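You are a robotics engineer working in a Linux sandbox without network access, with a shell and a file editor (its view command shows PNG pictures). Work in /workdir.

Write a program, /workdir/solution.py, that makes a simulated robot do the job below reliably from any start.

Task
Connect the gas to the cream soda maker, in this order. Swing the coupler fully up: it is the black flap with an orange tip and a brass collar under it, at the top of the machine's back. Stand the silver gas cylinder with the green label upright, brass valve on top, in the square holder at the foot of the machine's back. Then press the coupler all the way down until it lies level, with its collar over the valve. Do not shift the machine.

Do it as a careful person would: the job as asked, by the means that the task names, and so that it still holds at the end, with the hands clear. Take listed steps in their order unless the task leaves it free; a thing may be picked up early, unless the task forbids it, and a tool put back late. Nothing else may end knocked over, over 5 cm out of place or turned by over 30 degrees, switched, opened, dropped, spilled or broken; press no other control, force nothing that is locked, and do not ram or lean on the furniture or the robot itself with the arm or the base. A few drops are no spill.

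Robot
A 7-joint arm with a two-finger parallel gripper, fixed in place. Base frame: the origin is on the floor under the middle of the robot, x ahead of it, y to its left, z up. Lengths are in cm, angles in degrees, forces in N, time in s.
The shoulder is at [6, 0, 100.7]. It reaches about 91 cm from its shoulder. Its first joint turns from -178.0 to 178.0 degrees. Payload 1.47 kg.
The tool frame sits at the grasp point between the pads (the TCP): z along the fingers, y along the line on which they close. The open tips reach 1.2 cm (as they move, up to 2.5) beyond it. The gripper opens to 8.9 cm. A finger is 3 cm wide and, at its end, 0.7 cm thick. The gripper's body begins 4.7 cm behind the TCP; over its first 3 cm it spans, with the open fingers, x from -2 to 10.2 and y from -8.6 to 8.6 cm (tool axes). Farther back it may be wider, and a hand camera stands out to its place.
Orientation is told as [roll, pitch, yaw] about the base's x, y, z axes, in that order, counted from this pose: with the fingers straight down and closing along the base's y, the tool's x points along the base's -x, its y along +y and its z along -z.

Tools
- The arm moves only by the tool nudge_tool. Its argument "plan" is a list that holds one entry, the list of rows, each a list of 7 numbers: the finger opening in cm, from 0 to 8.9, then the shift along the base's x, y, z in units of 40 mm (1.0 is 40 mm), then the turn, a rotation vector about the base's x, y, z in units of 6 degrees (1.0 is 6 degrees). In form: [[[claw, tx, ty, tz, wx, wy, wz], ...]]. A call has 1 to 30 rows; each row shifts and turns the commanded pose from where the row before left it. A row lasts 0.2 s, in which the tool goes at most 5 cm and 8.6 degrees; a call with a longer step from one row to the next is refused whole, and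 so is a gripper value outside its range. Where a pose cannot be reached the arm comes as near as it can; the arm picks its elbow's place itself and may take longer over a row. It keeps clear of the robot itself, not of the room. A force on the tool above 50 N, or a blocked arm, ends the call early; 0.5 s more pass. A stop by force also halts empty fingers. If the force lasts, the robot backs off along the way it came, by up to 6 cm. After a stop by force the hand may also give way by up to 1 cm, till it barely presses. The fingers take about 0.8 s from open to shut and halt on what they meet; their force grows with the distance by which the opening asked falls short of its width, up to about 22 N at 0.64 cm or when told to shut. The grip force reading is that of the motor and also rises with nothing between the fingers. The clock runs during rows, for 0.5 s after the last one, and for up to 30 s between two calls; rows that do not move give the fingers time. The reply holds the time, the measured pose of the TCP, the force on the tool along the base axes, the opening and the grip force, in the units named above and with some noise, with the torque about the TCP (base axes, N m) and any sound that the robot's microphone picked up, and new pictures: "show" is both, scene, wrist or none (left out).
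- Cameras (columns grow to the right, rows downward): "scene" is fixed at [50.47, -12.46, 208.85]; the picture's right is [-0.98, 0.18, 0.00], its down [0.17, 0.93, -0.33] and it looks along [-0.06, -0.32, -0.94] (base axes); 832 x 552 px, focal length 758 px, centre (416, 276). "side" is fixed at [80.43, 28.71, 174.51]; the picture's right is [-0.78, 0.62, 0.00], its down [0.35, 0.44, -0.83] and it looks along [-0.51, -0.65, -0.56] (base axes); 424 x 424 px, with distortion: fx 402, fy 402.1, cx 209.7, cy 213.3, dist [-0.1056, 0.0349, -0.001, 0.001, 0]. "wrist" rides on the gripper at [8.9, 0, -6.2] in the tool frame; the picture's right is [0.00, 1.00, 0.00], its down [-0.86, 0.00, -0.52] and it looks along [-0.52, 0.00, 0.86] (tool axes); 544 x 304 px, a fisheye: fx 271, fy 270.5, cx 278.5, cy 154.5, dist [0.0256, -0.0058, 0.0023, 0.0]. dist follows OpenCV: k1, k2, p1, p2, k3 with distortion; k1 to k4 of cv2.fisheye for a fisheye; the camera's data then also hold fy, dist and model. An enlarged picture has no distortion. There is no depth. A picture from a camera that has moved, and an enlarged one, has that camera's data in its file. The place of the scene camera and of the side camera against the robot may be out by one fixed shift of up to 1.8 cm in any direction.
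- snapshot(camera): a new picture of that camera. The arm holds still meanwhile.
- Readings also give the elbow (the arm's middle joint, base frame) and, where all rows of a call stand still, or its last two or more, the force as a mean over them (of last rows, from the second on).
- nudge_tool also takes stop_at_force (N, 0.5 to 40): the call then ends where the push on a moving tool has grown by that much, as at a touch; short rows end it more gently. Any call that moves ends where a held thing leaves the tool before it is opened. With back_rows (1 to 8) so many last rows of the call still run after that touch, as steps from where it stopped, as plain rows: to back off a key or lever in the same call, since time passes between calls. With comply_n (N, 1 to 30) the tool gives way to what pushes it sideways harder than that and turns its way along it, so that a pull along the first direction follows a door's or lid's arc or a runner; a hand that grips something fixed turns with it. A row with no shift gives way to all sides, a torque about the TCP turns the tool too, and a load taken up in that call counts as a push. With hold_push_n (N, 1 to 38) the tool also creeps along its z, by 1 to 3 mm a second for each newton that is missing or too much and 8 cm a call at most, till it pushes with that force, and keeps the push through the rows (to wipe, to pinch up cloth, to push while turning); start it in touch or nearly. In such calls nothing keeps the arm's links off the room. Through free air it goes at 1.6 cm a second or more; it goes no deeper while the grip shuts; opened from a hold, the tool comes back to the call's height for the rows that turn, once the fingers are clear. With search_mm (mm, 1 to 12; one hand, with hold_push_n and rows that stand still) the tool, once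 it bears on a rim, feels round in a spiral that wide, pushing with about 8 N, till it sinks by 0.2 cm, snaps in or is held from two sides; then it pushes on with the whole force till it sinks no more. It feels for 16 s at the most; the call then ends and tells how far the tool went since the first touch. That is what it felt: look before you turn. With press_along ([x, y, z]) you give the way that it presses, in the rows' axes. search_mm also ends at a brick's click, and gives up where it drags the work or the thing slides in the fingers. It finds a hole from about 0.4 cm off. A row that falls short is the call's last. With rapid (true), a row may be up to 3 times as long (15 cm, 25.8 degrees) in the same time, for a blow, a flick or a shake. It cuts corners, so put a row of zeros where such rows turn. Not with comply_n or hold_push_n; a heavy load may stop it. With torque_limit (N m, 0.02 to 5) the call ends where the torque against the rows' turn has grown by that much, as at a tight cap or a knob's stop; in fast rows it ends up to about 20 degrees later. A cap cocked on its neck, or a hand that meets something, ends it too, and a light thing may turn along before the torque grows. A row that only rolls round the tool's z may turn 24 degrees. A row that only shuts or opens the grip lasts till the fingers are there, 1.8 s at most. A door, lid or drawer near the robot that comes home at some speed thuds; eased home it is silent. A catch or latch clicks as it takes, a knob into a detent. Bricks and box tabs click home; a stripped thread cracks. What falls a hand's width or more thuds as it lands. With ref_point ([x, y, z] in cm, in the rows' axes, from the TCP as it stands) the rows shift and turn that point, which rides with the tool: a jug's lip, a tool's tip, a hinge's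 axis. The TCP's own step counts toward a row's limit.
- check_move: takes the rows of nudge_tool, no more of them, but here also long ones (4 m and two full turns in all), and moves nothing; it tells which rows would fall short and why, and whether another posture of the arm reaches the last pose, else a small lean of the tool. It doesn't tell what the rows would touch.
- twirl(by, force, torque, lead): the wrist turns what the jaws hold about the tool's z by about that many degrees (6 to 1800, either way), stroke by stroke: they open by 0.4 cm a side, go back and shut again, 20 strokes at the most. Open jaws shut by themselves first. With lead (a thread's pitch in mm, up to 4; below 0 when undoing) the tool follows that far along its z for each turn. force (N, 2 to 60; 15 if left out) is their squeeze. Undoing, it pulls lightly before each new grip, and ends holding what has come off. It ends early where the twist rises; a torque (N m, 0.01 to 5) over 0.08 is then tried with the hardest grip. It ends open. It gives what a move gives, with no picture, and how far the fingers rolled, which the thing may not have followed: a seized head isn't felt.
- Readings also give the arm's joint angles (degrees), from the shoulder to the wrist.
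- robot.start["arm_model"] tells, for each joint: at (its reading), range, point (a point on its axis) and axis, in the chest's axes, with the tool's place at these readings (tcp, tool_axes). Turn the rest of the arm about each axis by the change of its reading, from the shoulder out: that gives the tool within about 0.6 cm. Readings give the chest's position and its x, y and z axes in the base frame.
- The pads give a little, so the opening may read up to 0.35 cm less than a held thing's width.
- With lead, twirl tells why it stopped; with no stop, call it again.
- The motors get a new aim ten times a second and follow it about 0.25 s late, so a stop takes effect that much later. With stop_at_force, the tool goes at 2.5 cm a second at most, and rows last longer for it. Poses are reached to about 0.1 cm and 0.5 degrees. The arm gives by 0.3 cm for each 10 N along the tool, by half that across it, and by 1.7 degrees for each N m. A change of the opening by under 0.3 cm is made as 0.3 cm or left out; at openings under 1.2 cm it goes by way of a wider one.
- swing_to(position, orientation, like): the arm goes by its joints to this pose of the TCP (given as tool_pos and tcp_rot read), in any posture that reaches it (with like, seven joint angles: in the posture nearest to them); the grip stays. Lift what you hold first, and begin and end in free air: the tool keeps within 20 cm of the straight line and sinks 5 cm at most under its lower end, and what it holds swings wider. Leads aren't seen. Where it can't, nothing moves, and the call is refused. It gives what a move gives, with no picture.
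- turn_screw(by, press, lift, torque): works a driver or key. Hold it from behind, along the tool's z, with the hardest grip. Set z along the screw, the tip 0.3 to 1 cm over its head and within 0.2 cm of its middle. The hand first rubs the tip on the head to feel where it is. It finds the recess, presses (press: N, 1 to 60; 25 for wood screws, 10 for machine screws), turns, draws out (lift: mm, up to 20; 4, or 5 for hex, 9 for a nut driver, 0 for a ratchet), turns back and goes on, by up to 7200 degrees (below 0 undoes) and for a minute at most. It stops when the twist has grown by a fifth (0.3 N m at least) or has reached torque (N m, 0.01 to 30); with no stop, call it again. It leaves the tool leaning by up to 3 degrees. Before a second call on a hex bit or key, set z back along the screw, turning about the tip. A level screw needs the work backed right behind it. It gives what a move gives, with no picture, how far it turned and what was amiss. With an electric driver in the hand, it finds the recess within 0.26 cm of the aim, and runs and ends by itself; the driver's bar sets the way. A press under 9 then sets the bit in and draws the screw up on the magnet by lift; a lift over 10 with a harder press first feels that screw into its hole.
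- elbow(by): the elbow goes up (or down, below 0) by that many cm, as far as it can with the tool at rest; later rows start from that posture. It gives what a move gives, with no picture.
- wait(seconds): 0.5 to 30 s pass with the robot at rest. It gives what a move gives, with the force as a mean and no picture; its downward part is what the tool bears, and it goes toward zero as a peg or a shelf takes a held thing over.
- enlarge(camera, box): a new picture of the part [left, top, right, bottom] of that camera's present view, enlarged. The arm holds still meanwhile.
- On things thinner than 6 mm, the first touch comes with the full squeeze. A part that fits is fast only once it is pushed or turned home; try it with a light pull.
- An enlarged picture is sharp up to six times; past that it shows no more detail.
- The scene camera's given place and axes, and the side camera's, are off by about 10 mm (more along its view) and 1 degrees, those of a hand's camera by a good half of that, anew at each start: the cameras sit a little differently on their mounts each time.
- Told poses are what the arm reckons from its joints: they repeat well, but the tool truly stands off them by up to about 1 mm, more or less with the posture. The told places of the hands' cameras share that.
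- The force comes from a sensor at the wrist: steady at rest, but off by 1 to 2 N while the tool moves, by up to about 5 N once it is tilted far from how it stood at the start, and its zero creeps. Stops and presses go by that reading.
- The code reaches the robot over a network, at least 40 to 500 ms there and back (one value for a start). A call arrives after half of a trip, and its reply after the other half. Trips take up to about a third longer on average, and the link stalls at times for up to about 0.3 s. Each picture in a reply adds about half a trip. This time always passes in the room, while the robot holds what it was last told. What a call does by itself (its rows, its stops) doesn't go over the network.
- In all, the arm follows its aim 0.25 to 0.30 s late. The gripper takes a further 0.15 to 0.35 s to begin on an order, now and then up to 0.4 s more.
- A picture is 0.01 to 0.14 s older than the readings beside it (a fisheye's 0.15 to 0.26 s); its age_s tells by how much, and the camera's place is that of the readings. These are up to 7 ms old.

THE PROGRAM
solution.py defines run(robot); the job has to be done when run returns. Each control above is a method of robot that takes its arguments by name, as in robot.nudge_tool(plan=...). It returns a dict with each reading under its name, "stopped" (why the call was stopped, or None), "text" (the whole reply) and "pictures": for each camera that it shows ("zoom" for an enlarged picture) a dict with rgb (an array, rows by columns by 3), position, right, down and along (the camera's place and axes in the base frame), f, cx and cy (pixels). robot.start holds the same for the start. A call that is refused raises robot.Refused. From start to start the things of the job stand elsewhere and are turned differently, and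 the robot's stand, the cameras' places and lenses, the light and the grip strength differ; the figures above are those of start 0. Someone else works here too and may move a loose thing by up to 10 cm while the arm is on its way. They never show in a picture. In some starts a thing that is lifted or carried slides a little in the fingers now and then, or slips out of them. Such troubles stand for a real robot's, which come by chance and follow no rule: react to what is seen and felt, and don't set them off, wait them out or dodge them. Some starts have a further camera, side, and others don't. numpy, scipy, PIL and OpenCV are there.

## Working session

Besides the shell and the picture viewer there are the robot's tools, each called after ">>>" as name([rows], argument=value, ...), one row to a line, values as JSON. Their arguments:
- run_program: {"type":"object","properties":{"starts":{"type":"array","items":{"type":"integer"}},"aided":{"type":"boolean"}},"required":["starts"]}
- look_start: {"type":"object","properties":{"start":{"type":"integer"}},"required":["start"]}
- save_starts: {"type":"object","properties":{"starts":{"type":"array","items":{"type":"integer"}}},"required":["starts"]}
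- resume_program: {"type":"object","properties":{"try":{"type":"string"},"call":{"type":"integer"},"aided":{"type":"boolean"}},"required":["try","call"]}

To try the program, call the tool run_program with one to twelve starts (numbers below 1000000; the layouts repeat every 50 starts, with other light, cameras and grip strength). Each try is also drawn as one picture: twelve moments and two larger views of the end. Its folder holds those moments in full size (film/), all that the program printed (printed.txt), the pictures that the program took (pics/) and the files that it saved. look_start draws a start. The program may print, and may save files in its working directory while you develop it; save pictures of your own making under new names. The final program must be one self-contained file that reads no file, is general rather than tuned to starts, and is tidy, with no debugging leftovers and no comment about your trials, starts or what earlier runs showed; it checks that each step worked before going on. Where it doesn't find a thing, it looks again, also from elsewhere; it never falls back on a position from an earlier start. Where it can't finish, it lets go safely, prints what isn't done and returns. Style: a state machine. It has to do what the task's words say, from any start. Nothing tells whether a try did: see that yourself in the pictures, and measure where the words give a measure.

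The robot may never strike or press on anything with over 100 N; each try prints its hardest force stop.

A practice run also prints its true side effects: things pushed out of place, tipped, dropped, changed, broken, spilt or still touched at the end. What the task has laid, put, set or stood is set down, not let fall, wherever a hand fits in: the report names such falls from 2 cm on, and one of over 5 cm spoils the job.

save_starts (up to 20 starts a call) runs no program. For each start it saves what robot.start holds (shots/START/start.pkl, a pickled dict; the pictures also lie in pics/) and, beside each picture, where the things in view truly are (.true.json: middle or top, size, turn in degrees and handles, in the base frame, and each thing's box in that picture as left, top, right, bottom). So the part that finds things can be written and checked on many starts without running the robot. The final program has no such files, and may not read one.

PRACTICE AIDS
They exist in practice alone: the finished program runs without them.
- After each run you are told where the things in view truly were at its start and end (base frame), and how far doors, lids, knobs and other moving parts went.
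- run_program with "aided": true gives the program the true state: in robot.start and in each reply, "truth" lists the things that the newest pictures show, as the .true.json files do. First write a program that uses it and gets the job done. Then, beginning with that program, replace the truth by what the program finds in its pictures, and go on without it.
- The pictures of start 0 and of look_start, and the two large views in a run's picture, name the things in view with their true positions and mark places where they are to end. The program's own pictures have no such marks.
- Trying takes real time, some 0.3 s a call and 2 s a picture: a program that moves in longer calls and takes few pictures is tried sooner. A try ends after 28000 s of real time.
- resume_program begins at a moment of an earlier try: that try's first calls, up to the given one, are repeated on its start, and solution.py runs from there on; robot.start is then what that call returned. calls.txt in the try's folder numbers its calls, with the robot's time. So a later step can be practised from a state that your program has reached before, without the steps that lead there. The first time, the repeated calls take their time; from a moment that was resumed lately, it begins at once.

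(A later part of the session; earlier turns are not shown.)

>>> run_program(starts=[30,31,32,33,34,35,36,37,38,39])

```text
start 30: the program ran to its end; ended at 163 s after 100 calls; force stops 0; side effects: none; picture: runs/032_start30/film.png
truly, at the start (base frame, cm): gas cylinder coupler middle [44.6, 45.9, 124.2], turned to -3.0 degrees (shut -3.0, open 110.0); spare gas cylinder middle [45.5, 14.4, 105.0], turned -60.0 degrees; gas cylinder bay top [43.9, 46.3, 92.0], turned 65.0 degrees; soda maker gas button middle [55.2, 41.0, 125.4], slid to -0.0 (shut 0.0, open 0.4); soda maker clamp middle [55.8, 40.7, 117.7], slid to 0.02 (shut 0.0, open 3.8)
truly, at the end (base frame, cm): gas cylinder coupler middle [44.6, 45.9, 124.4], turned to -0.6 degrees (shut -3.0, open 110.0); spare gas cylinder middle [43.9, 46.1, 107.0], turned -33.0 degrees; soda maker gas button middle [55.2, 41.0, 125.4], slid to -0.0 (shut 0.0, open 0.4); soda maker clamp middle [55.8, 40.7, 117.6], slid to 0.05 (shut 0.0, open 3.8); soda maker middle [50.2, 43.3, 107.5], turned 65.0 degrees
truly, parts that move: gas cylinder coupler turns from -3 (shut) to 110 (open) degrees: -3 at the start, -3 to 110 on the way, -0.6 at the end; soda maker gas button slides from 0 (shut) to 4 (open) mm: -0 at the start, -0 to -0 on the way, -0 at the end; soda maker clamp slides from 0 (shut) to 38 (open) mm: 0.2 at the start, 0.2 to 0.5 on the way, 0.5 at the end
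Done: the gas is connected; the machine is 0.0 cm from where it was.

start 31: the program ran to its end; ended at 196 s after 102 calls; force stops 0; side effects: none; picture: runs/032_start31/film.png
truly, at the start (base frame, cm): gas cylinder coupler middle [45.9, -51.7, 124.2], turned to -3.0 degrees (shut -3.0, open 110.0); spare gas cylinder middle [16.5, -62.1, 105.0], turned 121.0 degrees; gas cylinder bay top [46.3, -51.0, 92.0], turned -25.0 degrees; notebook middle [53.0, -12.7, 90.6], turned 139.0 degrees
truly, at the end (base frame, cm): gas cylinder coupler middle [45.9, -51.6, 124.4], turned to -0.6 degrees (shut -3.0, open 110.0); spare gas cylinder middle [46.4, -50.9, 107.0], turned 139.0 degrees; soda maker gas button middle [41.0, -62.2, 125.4], slid to -0.0 (shut 0.0, open 0.4); soda maker clamp middle [40.7, -62.8, 117.6], slid to 0.05 (shut 0.0, open 3.8); soda maker middle [43.3, -57.2, 107.5], turned -25.0 degrees
truly, parts that move: gas cylinder coupler turns from -3 (shut) to 110 (open) degrees: -3 at the start, -3 to 110 on the way, -0.6 at the end; soda maker gas button slides from 0 (shut) to 4 (open) mm: -0 at the start, -0 to -0 on the way, -0 at the end; soda maker clamp slides from 0 (shut) to 38 (open) mm: 0.2 at the start, 0.2 to 0.5 on the way, 0.5 at the end
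Done: the gas is connected; the machine is 0.0 cm from where it was.

start 32: the program ran to its end; ended at 251 s after 140 calls; force stops 0; side effects: cylinder tipped; cylinder on the floor; picture: runs/032_start32/film.png
truly, at the start (base frame, cm): gas cylinder coupler middle [64.0, 0.9, 124.2], turned to -3.0 degrees (shut -3.0, open 110.0); spare gas cylinder middle [39.6, -15.0, 105.0], turned 61.0 degrees; gas cylinder bay top [63.8, 1.7, 92.0], turned 20.0 degrees; soda maker gas button middle [68.0, -10.0, 125.4], slid to -0.0 (shut 0.0, open 0.4); soda maker clamp middle [68.2, -10.6, 117.7], slid to 0.02 (shut 0.0, open 3.8); soda maker middle [66.1, -4.8, 107.5], turned 20.0 degrees
truly, at the end (base frame, cm): gas cylinder coupler middle [66.6, -4.7, 131.5], turned to 110.0 degrees (shut -3.0, open 110.0); spare gas cylinder middle [-0.2, -51.7, 3.0], turned -38.0 degrees; gas cylinder bay top [63.8, 1.9, 92.0], turned 23.0 degrees; soda maker gas button middle [68.7, -9.5, 125.4], slid to -0.0 (shut 0.0, open 0.4); soda maker clamp middle [69.0, -10.1, 117.6], slid to 0.09 (shut 0.0, open 3.8); soda maker middle [66.5, -4.4, 107.5], turned 23.0 degrees
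truly, parts that move: gas cylinder coupler turns from -3 (shut) to 110 (open) degrees: -3 at the start, -3 to 110 on the way, 110 at the end; soda maker gas button slides from 0 (shut) to 4 (open) mm: -0 at the start, -0 to -0 on the way, -0 at the end; soda maker clamp slides from 0 (shut) to 38 (open) mm: 0.2 at the start, 0.2 to 0.9 on the way, 0.9 at the end
Setback in CARRY: the hand no longer bears its load
Setback in CARRY: a swing ended early (the held thing left the tool; the commanded pose is now the measured one)
Not done: standing the cylinder in the holder; pressing the coupler home.

start 33: the program ran to its end; ended at 187 s after 99 calls; force stops 0; side effects: none; picture: runs/032_start33/film.png
truly, at the start (base frame, cm): gas cylinder coupler middle [64.0, 10.9, 124.2], turned to -3.0 degrees (shut -3.0, open 110.0); spare gas cylinder middle [64.9, -14.3, 105.0], turned -116.0 degrees; gas cylinder bay top [63.8, 11.7, 92.0], turned 20.0 degrees; soda maker gas button middle [68.0, 0.0, 125.4], slid to -0.0 (shut 0.0, open 0.4); soda maker clamp middle [68.2, -0.6, 117.7], slid to 0.02 (shut 0.0, open 3.8); soda maker middle [66.1, 5.2, 107.5], turned 20.0 degrees
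truly, at the end (base frame, cm): gas cylinder coupler middle [64.0, 11.0, 124.4], turned to -0.7 degrees (shut -3.0, open 110.0); spare gas cylinder middle [63.9, 11.5, 107.0], turned -137.0 degrees; soda maker gas button middle [68.0, 0.0, 125.4], slid to -0.0 (shut 0.0, open 0.4); soda maker clamp middle [68.2, -0.6, 117.6], slid to 0.05 (shut 0.0, open 3.8); soda maker middle [66.1, 5.2, 107.5], turned 20.0 degrees
truly, parts that move: gas cylinder coupler turns from -3 (shut) to 110 (open) degrees: -3 at the start, -3 to 110 on the way, -0.7 at the end; soda maker gas button slides from 0 (shut) to 4 (open) mm: -0 at the start, -0 to -0 on the way, -0 at the end; soda maker clamp slides from 0 (shut) to 38 (open) mm: 0.2 at the start, 0.2 to 0.5 on the way, 0.5 at the end
Done: the gas is connected; the machine is 0.0 cm from where it was.

start 34: the program ran to its end; ended at 139 s after 72 calls; force stops 0; side effects: none; picture: runs/032_start34/film.png
truly, at the start (base frame, cm): gas cylinder coupler middle [25.9, -69.0, 124.2], turned to -3.0 degrees (shut -3.0, open 110.0); spare gas cylinder middle [2.2, -48.0, 105.0], turned -18.0 degrees; gas cylinder bay top [26.7, -68.8, 92.0], turned -70.0 degrees
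truly, at the end (base frame, cm): gas cylinder coupler middle [19.9, -71.2, 131.5], turned to 110.0 degrees (shut -3.0, open 110.0); spare gas cylinder middle [2.2, -48.0, 105.0], turned -18.0 degrees; gas cylinder bay top [26.7, -68.8, 92.0], turned -70.0 degrees; soda maker gas button middle [15.0, -73.0, 125.4], slid to -0.0 (shut 0.0, open 0.4); soda maker clamp middle [14.4, -73.2, 117.6], slid to 0.03 (shut 0.0, open 3.8); soda maker middle [20.2, -71.1, 107.5], turned -70.0 degrees
truly, parts that move: gas cylinder coupler turns from -3 (shut) to 110 (open) degrees: -3 at the start, -3 to 110 on the way, 110 at the end; soda maker gas button slides from 0 (shut) to 4 (open) mm: -0 at the start, -0 to -0 on the way, -0 at the end; soda maker clamp slides from 0 (shut) to 38 (open) mm: 0.2 at the start, 0.2 to 0.3 on the way, 0.3 at the end
Setback in PICK_UP: the place is out of the arm's reach
Setback in PICK_UP: the place is out of the arm's reach
Setback in PICK_UP: the place is out of the arm's reach
Setback in PICK_UP: the place is out of the arm's reach
Setback in PICK_UP: the place is out of the arm's reach
Setback in PICK_UP: the place is out of the arm's reach
Setback in PICK_UP: the place is out of the arm's reach
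Setback in PICK_UP: the place is out of the arm's reach
Not done: standing the cylinder in the holder; pressing the coupler home.

start 35: the program ran to its end; ended at 151 s after 104 calls; force stops 0; side effects: none; picture: runs/032_start35/film.png
truly, at the start (base frame, cm): gas cylinder coupler middle [69.0, -4.1, 124.2], turned to -3.0 degrees (shut -3.0, open 110.0); spare gas cylinder middle [47.2, -30.1, 105.0], turned 164.0 degrees; gas cylinder bay top [68.8, -3.3, 92.0], turned 20.0 degrees; notebook middle [46.5, 28.5, 90.6], turned -176.0 degrees
truly, at the end (base frame, cm): gas cylinder coupler middle [69.0, -4.0, 124.4], turned to -0.6 degrees (shut -3.0, open 110.0); spare gas cylinder middle [68.7, -3.3, 107.0], turned -176.0 degrees; gas cylinder bay top [68.8, -3.3, 92.0], turned 20.0 degrees; soda maker gas button middle [73.0, -15.0, 125.4], slid to -0.0 (shut 0.0, open 0.4); soda maker clamp middle [73.2, -15.6, 117.6], slid to 0.04 (shut 0.0, open 3.8); soda maker middle [71.1, -9.8, 107.5], turned 20.0 degrees
truly, parts that move: gas cylinder coupler turns from -3 (shut) to 110 (open) degrees: -3 at the start, -3 to 110 on the way, -0.6 at the end; soda maker gas button slides from 0 (shut) to 4 (open) mm: -0 at the start, -0 to -0 on the way, -0 at the end; soda maker clamp slides from 0 (shut) to 38 (open) mm: 0.2 at the start, 0.2 to 0.4 on the way, 0.4 at the end
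Done: the gas is connected; the machine is 0.0 cm from where it was.

start 36: the program ran to its end; ended at 197 s after 123 calls; force stops 0; side effects: none; picture: runs/032_start36/film.png
truly, at the start (base frame, cm): gas cylinder coupler middle [45.9, -51.7, 124.2], turned to -3.0 degrees (shut -3.0, open 110.0); spare gas cylinder middle [16.5, -58.5, 105.0], turned -126.0 degrees; gas cylinder bay top [46.3, -51.0, 92.0], turned -25.0 degrees; notebook middle [53.0, -12.7, 90.6], turned 139.0 degrees
truly, at the end (base frame, cm): gas cylinder coupler middle [46.0, -51.6, 124.4], turned to -0.6 degrees (shut -3.0, open 110.0); spare gas cylinder middle [46.8, -50.7, 107.0], turned -99.0 degrees; soda maker gas button middle [41.0, -62.2, 125.4], slid to -0.0 (shut 0.0, open 0.4); soda maker clamp middle [40.7, -62.9, 117.6], slid to 0.05 (shut 0.0, open 3.8); soda maker middle [43.3, -57.2, 107.5], turned -25.0 degrees
truly, parts that move: gas cylinder coupler turns from -3 (shut) to 110 (open) degrees: -3 at the start, -3 to 110 on the way, -0.6 at the end; soda maker gas button slides from 0 (shut) to 4 (open) mm: -0 at the start, -0 to -0 on the way, -0 at the end; soda maker clamp slides from 0 (shut) to 38 (open) mm: 0.2 at the start, 0.2 to 0.5 on the way, 0.5 at the end
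Setback in CARRY: the hand no longer bears its load
Done: the gas is connected; the machine is 0.0 cm from where it was.

start 37: the program ran to its end; ended at 230 s after 127 calls; force stops 0; side effects: none; picture: runs/032_start37/film.png
truly, at the start (base frame, cm): gas cylinder coupler middle [24.1, 69.0, 124.2], turned to -3.0 degrees (shut -3.0, open 110.0); spare gas cylinder middle [48.8, 44.1, 105.0], turned -157.0 degrees; gas cylinder bay top [23.3, 68.8, 92.0], turned 110.0 degrees
truly, at the end (base frame, cm): gas cylinder coupler middle [24.0, 69.0, 124.4], turned to -0.6 degrees (shut -3.0, open 110.0); spare gas cylinder middle [23.3, 68.8, 107.0], turned -149.0 degrees; soda maker gas button middle [35.0, 73.0, 125.4], slid to -0.0 (shut 0.0, open 0.4); soda maker clamp middle [35.6, 73.2, 117.6], slid to 0.05 (shut 0.0, open 3.8); soda maker middle [29.8, 71.1, 107.5], turned 110.0 degrees
truly, parts that move: gas cylinder coupler turns from -3 (shut) to 110 (open) degrees: -3 at the start, -3 to 110 on the way, -0.6 at the end; soda maker gas button slides from 0 (shut) to 4 (open) mm: -0 at the start, -0 to -0 on the way, -0 at the end; soda maker clamp slides from 0 (shut) to 38 (open) mm: 0.2 at the start, 0.2 to 0.5 on the way, 0.5 at the end
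Setback in CARRY: the hand no longer bears its load
Done: the gas is connected; the machine is 0.0 cm from where it was.

start 38: the program ran to its end; ended at 186 s after 100 calls; force stops 0; side effects: none; picture: runs/032_start38/film.png
truly, at the start (base frame, cm): gas cylinder coupler middle [42.4, -48.2, 124.2], turned to -3.0 degrees (shut -3.0, open 110.0); spare gas cylinder middle [19.1, -48.5, 105.0], turned 2.0 degrees; gas cylinder bay top [42.7, -47.4, 92.0], turned -25.0 degrees; notebook middle [49.5, -9.2, 90.6], turned 139.0 degrees
truly, at the end (base frame, cm): gas cylinder coupler middle [42.4, -48.1, 124.4], turned to -0.6 degrees (shut -3.0, open 110.0); spare gas cylinder middle [42.6, -47.4, 107.0], turned 12.0 degrees; soda maker gas button middle [37.5, -58.7, 125.4], slid to -0.0 (shut 0.0, open 0.4); soda maker clamp middle [37.2, -59.3, 117.6], slid to 0.05 (shut 0.0, open 3.8); soda maker middle [39.8, -53.7, 107.5], turned -25.0 degrees
truly, parts that move: gas cylinder coupler turns from -3 (shut) to 110 (open) degrees: -3 at the start, -3 to 110 on the way, -0.6 at the end; soda maker gas button slides from 0 (shut) to 4 (open) mm: -0 at the start, -0 to -0 on the way, -0 at the end; soda maker clamp slides from 0 (shut) to 38 (open) mm: 0.2 at the start, 0.2 to 0.5 on the way, 0.5 at the end
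Done: the gas is connected; the machine is 0.0 cm from where it was.

start 39: the program ran to its end; ended at 168 s after 108 calls; force stops 0; side effects: none; picture: runs/032_start39/film.png
truly, at the start (base frame, cm): gas cylinder coupler middle [45.9, -44.6, 124.2], turned to -3.0 degrees (shut -3.0, open 110.0); spare gas cylinder middle [3.3, -52.4, 105.0], turned 115.0 degrees; gas cylinder bay top [46.3, -43.9, 92.0], turned -25.0 degrees; notebook middle [53.0, -5.7, 90.6], turned 139.0 degrees
truly, at the end (base frame, cm): gas cylinder coupler middle [45.9, -44.6, 124.4], turned to -0.6 degrees (shut -3.0, open 110.0); spare gas cylinder middle [46.4, -43.8, 107.0], turned 145.0 degrees; gas cylinder bay top [46.3, -43.9, 92.0], turned -25.0 degrees; soda maker gas button middle [41.0, -55.2, 125.4], slid to -0.0 (shut 0.0, open 0.4); soda maker clamp middle [40.7, -55.8, 117.6], slid to 0.05 (shut 0.0, open 3.8); soda maker middle [43.3, -50.2, 107.5], turned -25.0 degrees
truly, parts that move: gas cylinder coupler turns from -3 (shut) to 110 (open) degrees: -3 at the start, -3 to 110 on the way, -0.6 at the end; soda maker gas button slides from 0 (shut) to 4 (open) mm: -0 at the start, -0 to -0 on the way, -0 at the end; soda maker clamp slides from 0 (shut) to 38 (open) mm: 0.2 at the start, 0.2 to 0.5 on the way, 0.5 at the end
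Done: the gas is connected; the machine is 0.0 cm from where it was.
```

```bash
cd /workdir; md5sum solution.py; ls runs/032_start32; sed -n '50,100p' runs/032_start32/calls.txt | cut -c1-170
```

```text
027de519b25605f320875d37625930c4  solution.py
calls.txt
film
film.png
pics
printed.txt
solution.py
50 85.3 s enlarge
51 87.6 s nudge_tool
52 87.9 s enlarge
53 90.0 s nudge_tool
54 92.3 s nudge_tool
55 94.0 s nudge_tool
56 96.8 s swing_to
57 98.1 s wait
58 98.4 s enlarge
59 100.1 s nudge_tool
60 101.6 s nudge_tool
61 104.8 s nudge_tool
62 105.1 s enlarge
63 105.6 s enlarge
64 106.0 s enlarge
65 112.2 s nudge_tool
66 117.8 s swing_to
67 119.2 s swing_to
68 119.5 s enlarge
69 122.6 s nudge_tool
70 122.9 s enlarge
71 125.6 s nudge_tool
72 125.9 s enlarge
73 128.2 s nudge_tool
74 128.4 s enlarge
75 130.5 s nudge_tool
76 132.9 s nudge_tool
77 135.1 s nudge_tool
78 137.9 s swing_to
79 139.1 s swing_to
80 140.3 s swing_to
81 141.6 s swing_to
82 143.3 s swing_to
83 144.6 s wait
84 146.4 s nudge_tool
85 149.3 s nudge_tool
86 149.6 s enlarge
87 150.1 s enlarge
88 150.5 s enlarge
89 157.6 s nudge_tool
90 158.9 s swing_to
91 160.3 s swing_to
92 160.6 s enlarge
93 161.1 s enlarge
94 161.6 s enlarge
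95 167.7 s swing_to
96 169.0 s swing_to
97 169.3 s enlarge
98 169.8 s enlarge
99 170.3 s enlarge
100 176.5 s swing_to
```

View /workdir/runs/032_start32/film.png

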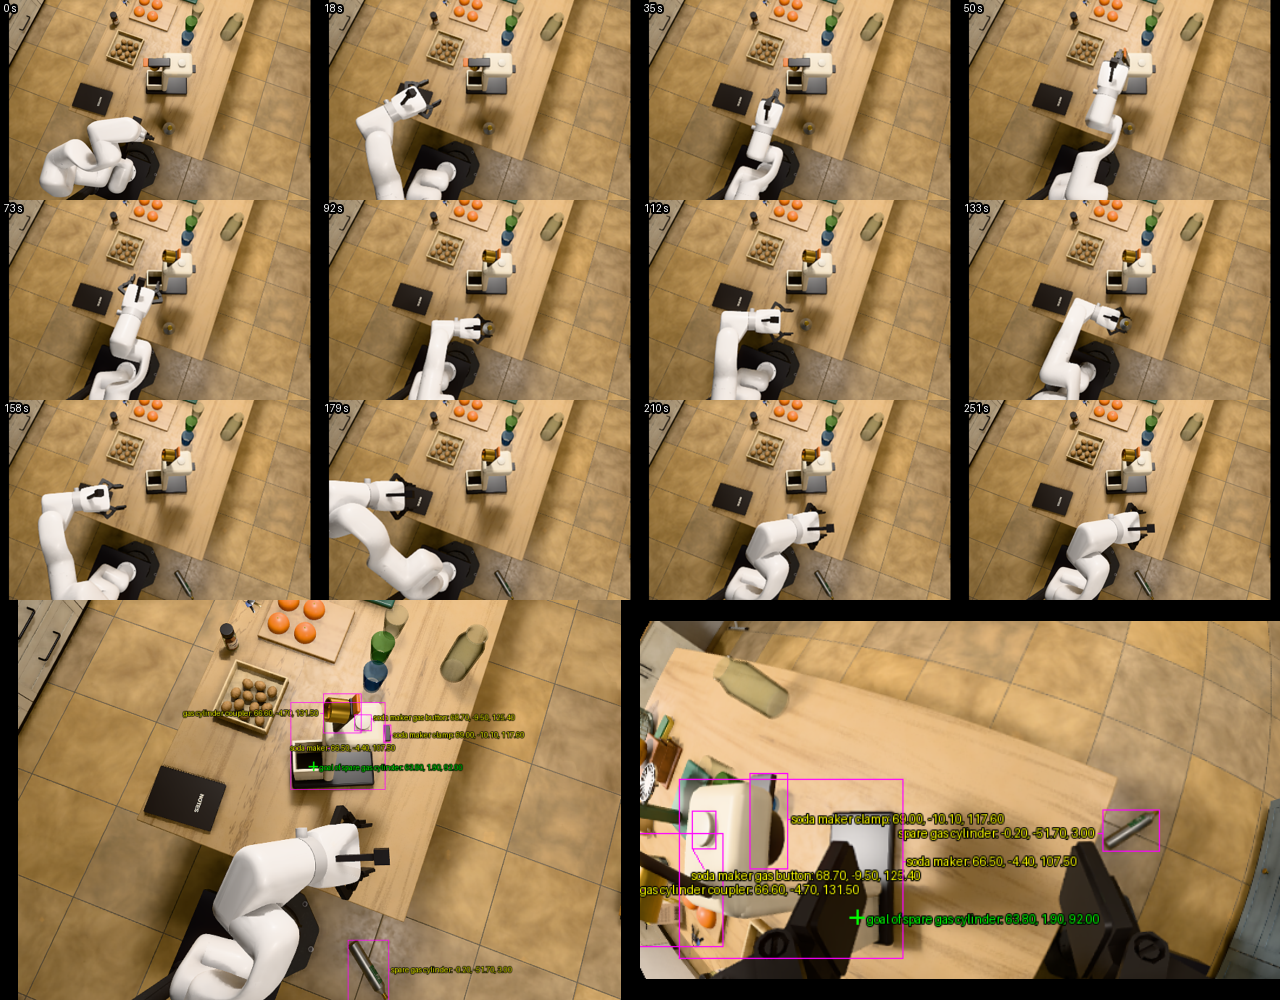

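View /workdir/runs/032_start34/film.png

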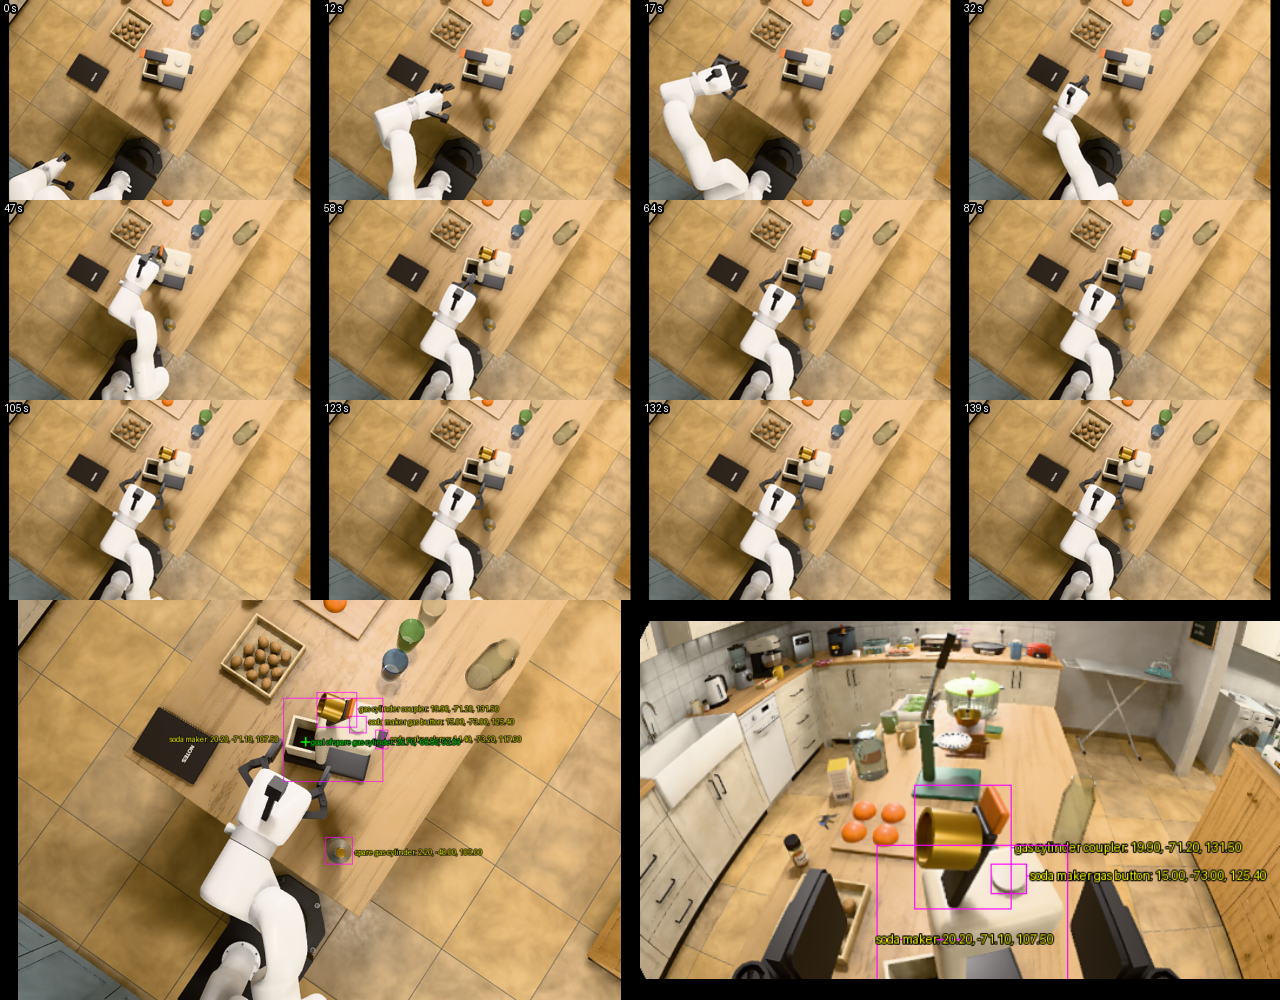

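```bash
cd /workdir/dev; ls; wc -l src/*.py; cat build.sh; ls /workdir | head -50
```

```text
a.png
b.png
build.sh
c.png
c1.py
c1a.txt
c1b.txt
c2.py
c3.py
common.py
dbg.py
dig.py
e1.py
e2.py
e3.py
e4.py
e5.py
ed.py
f1.txt
f2.txt
f3.py
f4.py
fake.py
find_items.pkl
fitmodel.py
j1.py
k1.py
k2.py
k3.py
k4.py
k5.py
l0.py
l1.py
l10.py
l11.py
l2.py
l3.py
l4.py
l5.py
l6.py
l7.py
l7_0.pkl
l7_1.pkl
l8.py
l9.pkl
l9.py
lg.py
m5.pkl
ov.py
p1.py
p2.py
p3.py
p4.py
p5.py
p6.py
push.py
s1.py
s2.py
s3.py
s4.py
slide_items.pkl
sol.py
src
src_old
sw.npy
sw.py
sw2.py
sw3.py
sw4.py
sw5.py
sw6.npy
sw6.py
sw7.pkl
sw7.py
sw8.py
t1.py
t2.py
t3.py
t4.py
t5.py
t5_0.pkl
t5_1.pkl
t6.py
t7.py
v1.py
v2.py
xlib.py
  126 src/a_geometry.py
  251 src/b_shapes.py
  355 src/c_arm.py
  437 src/d_vision.py
  572 src/e_job.py
 1741 total
#!/bin/sh
cd /workdir/dev; cat src/*.py > sol.py; cat sol.py dbg.py > ../solution.py; [ -n "$1" ] && echo "HOOK.update($1)" >> ../solution.py; python -c "import ast;ast.parse(open('/workdir/solution.py').read())"
__pycache__
dev
pics
runs
shots
solution.py
start0
```

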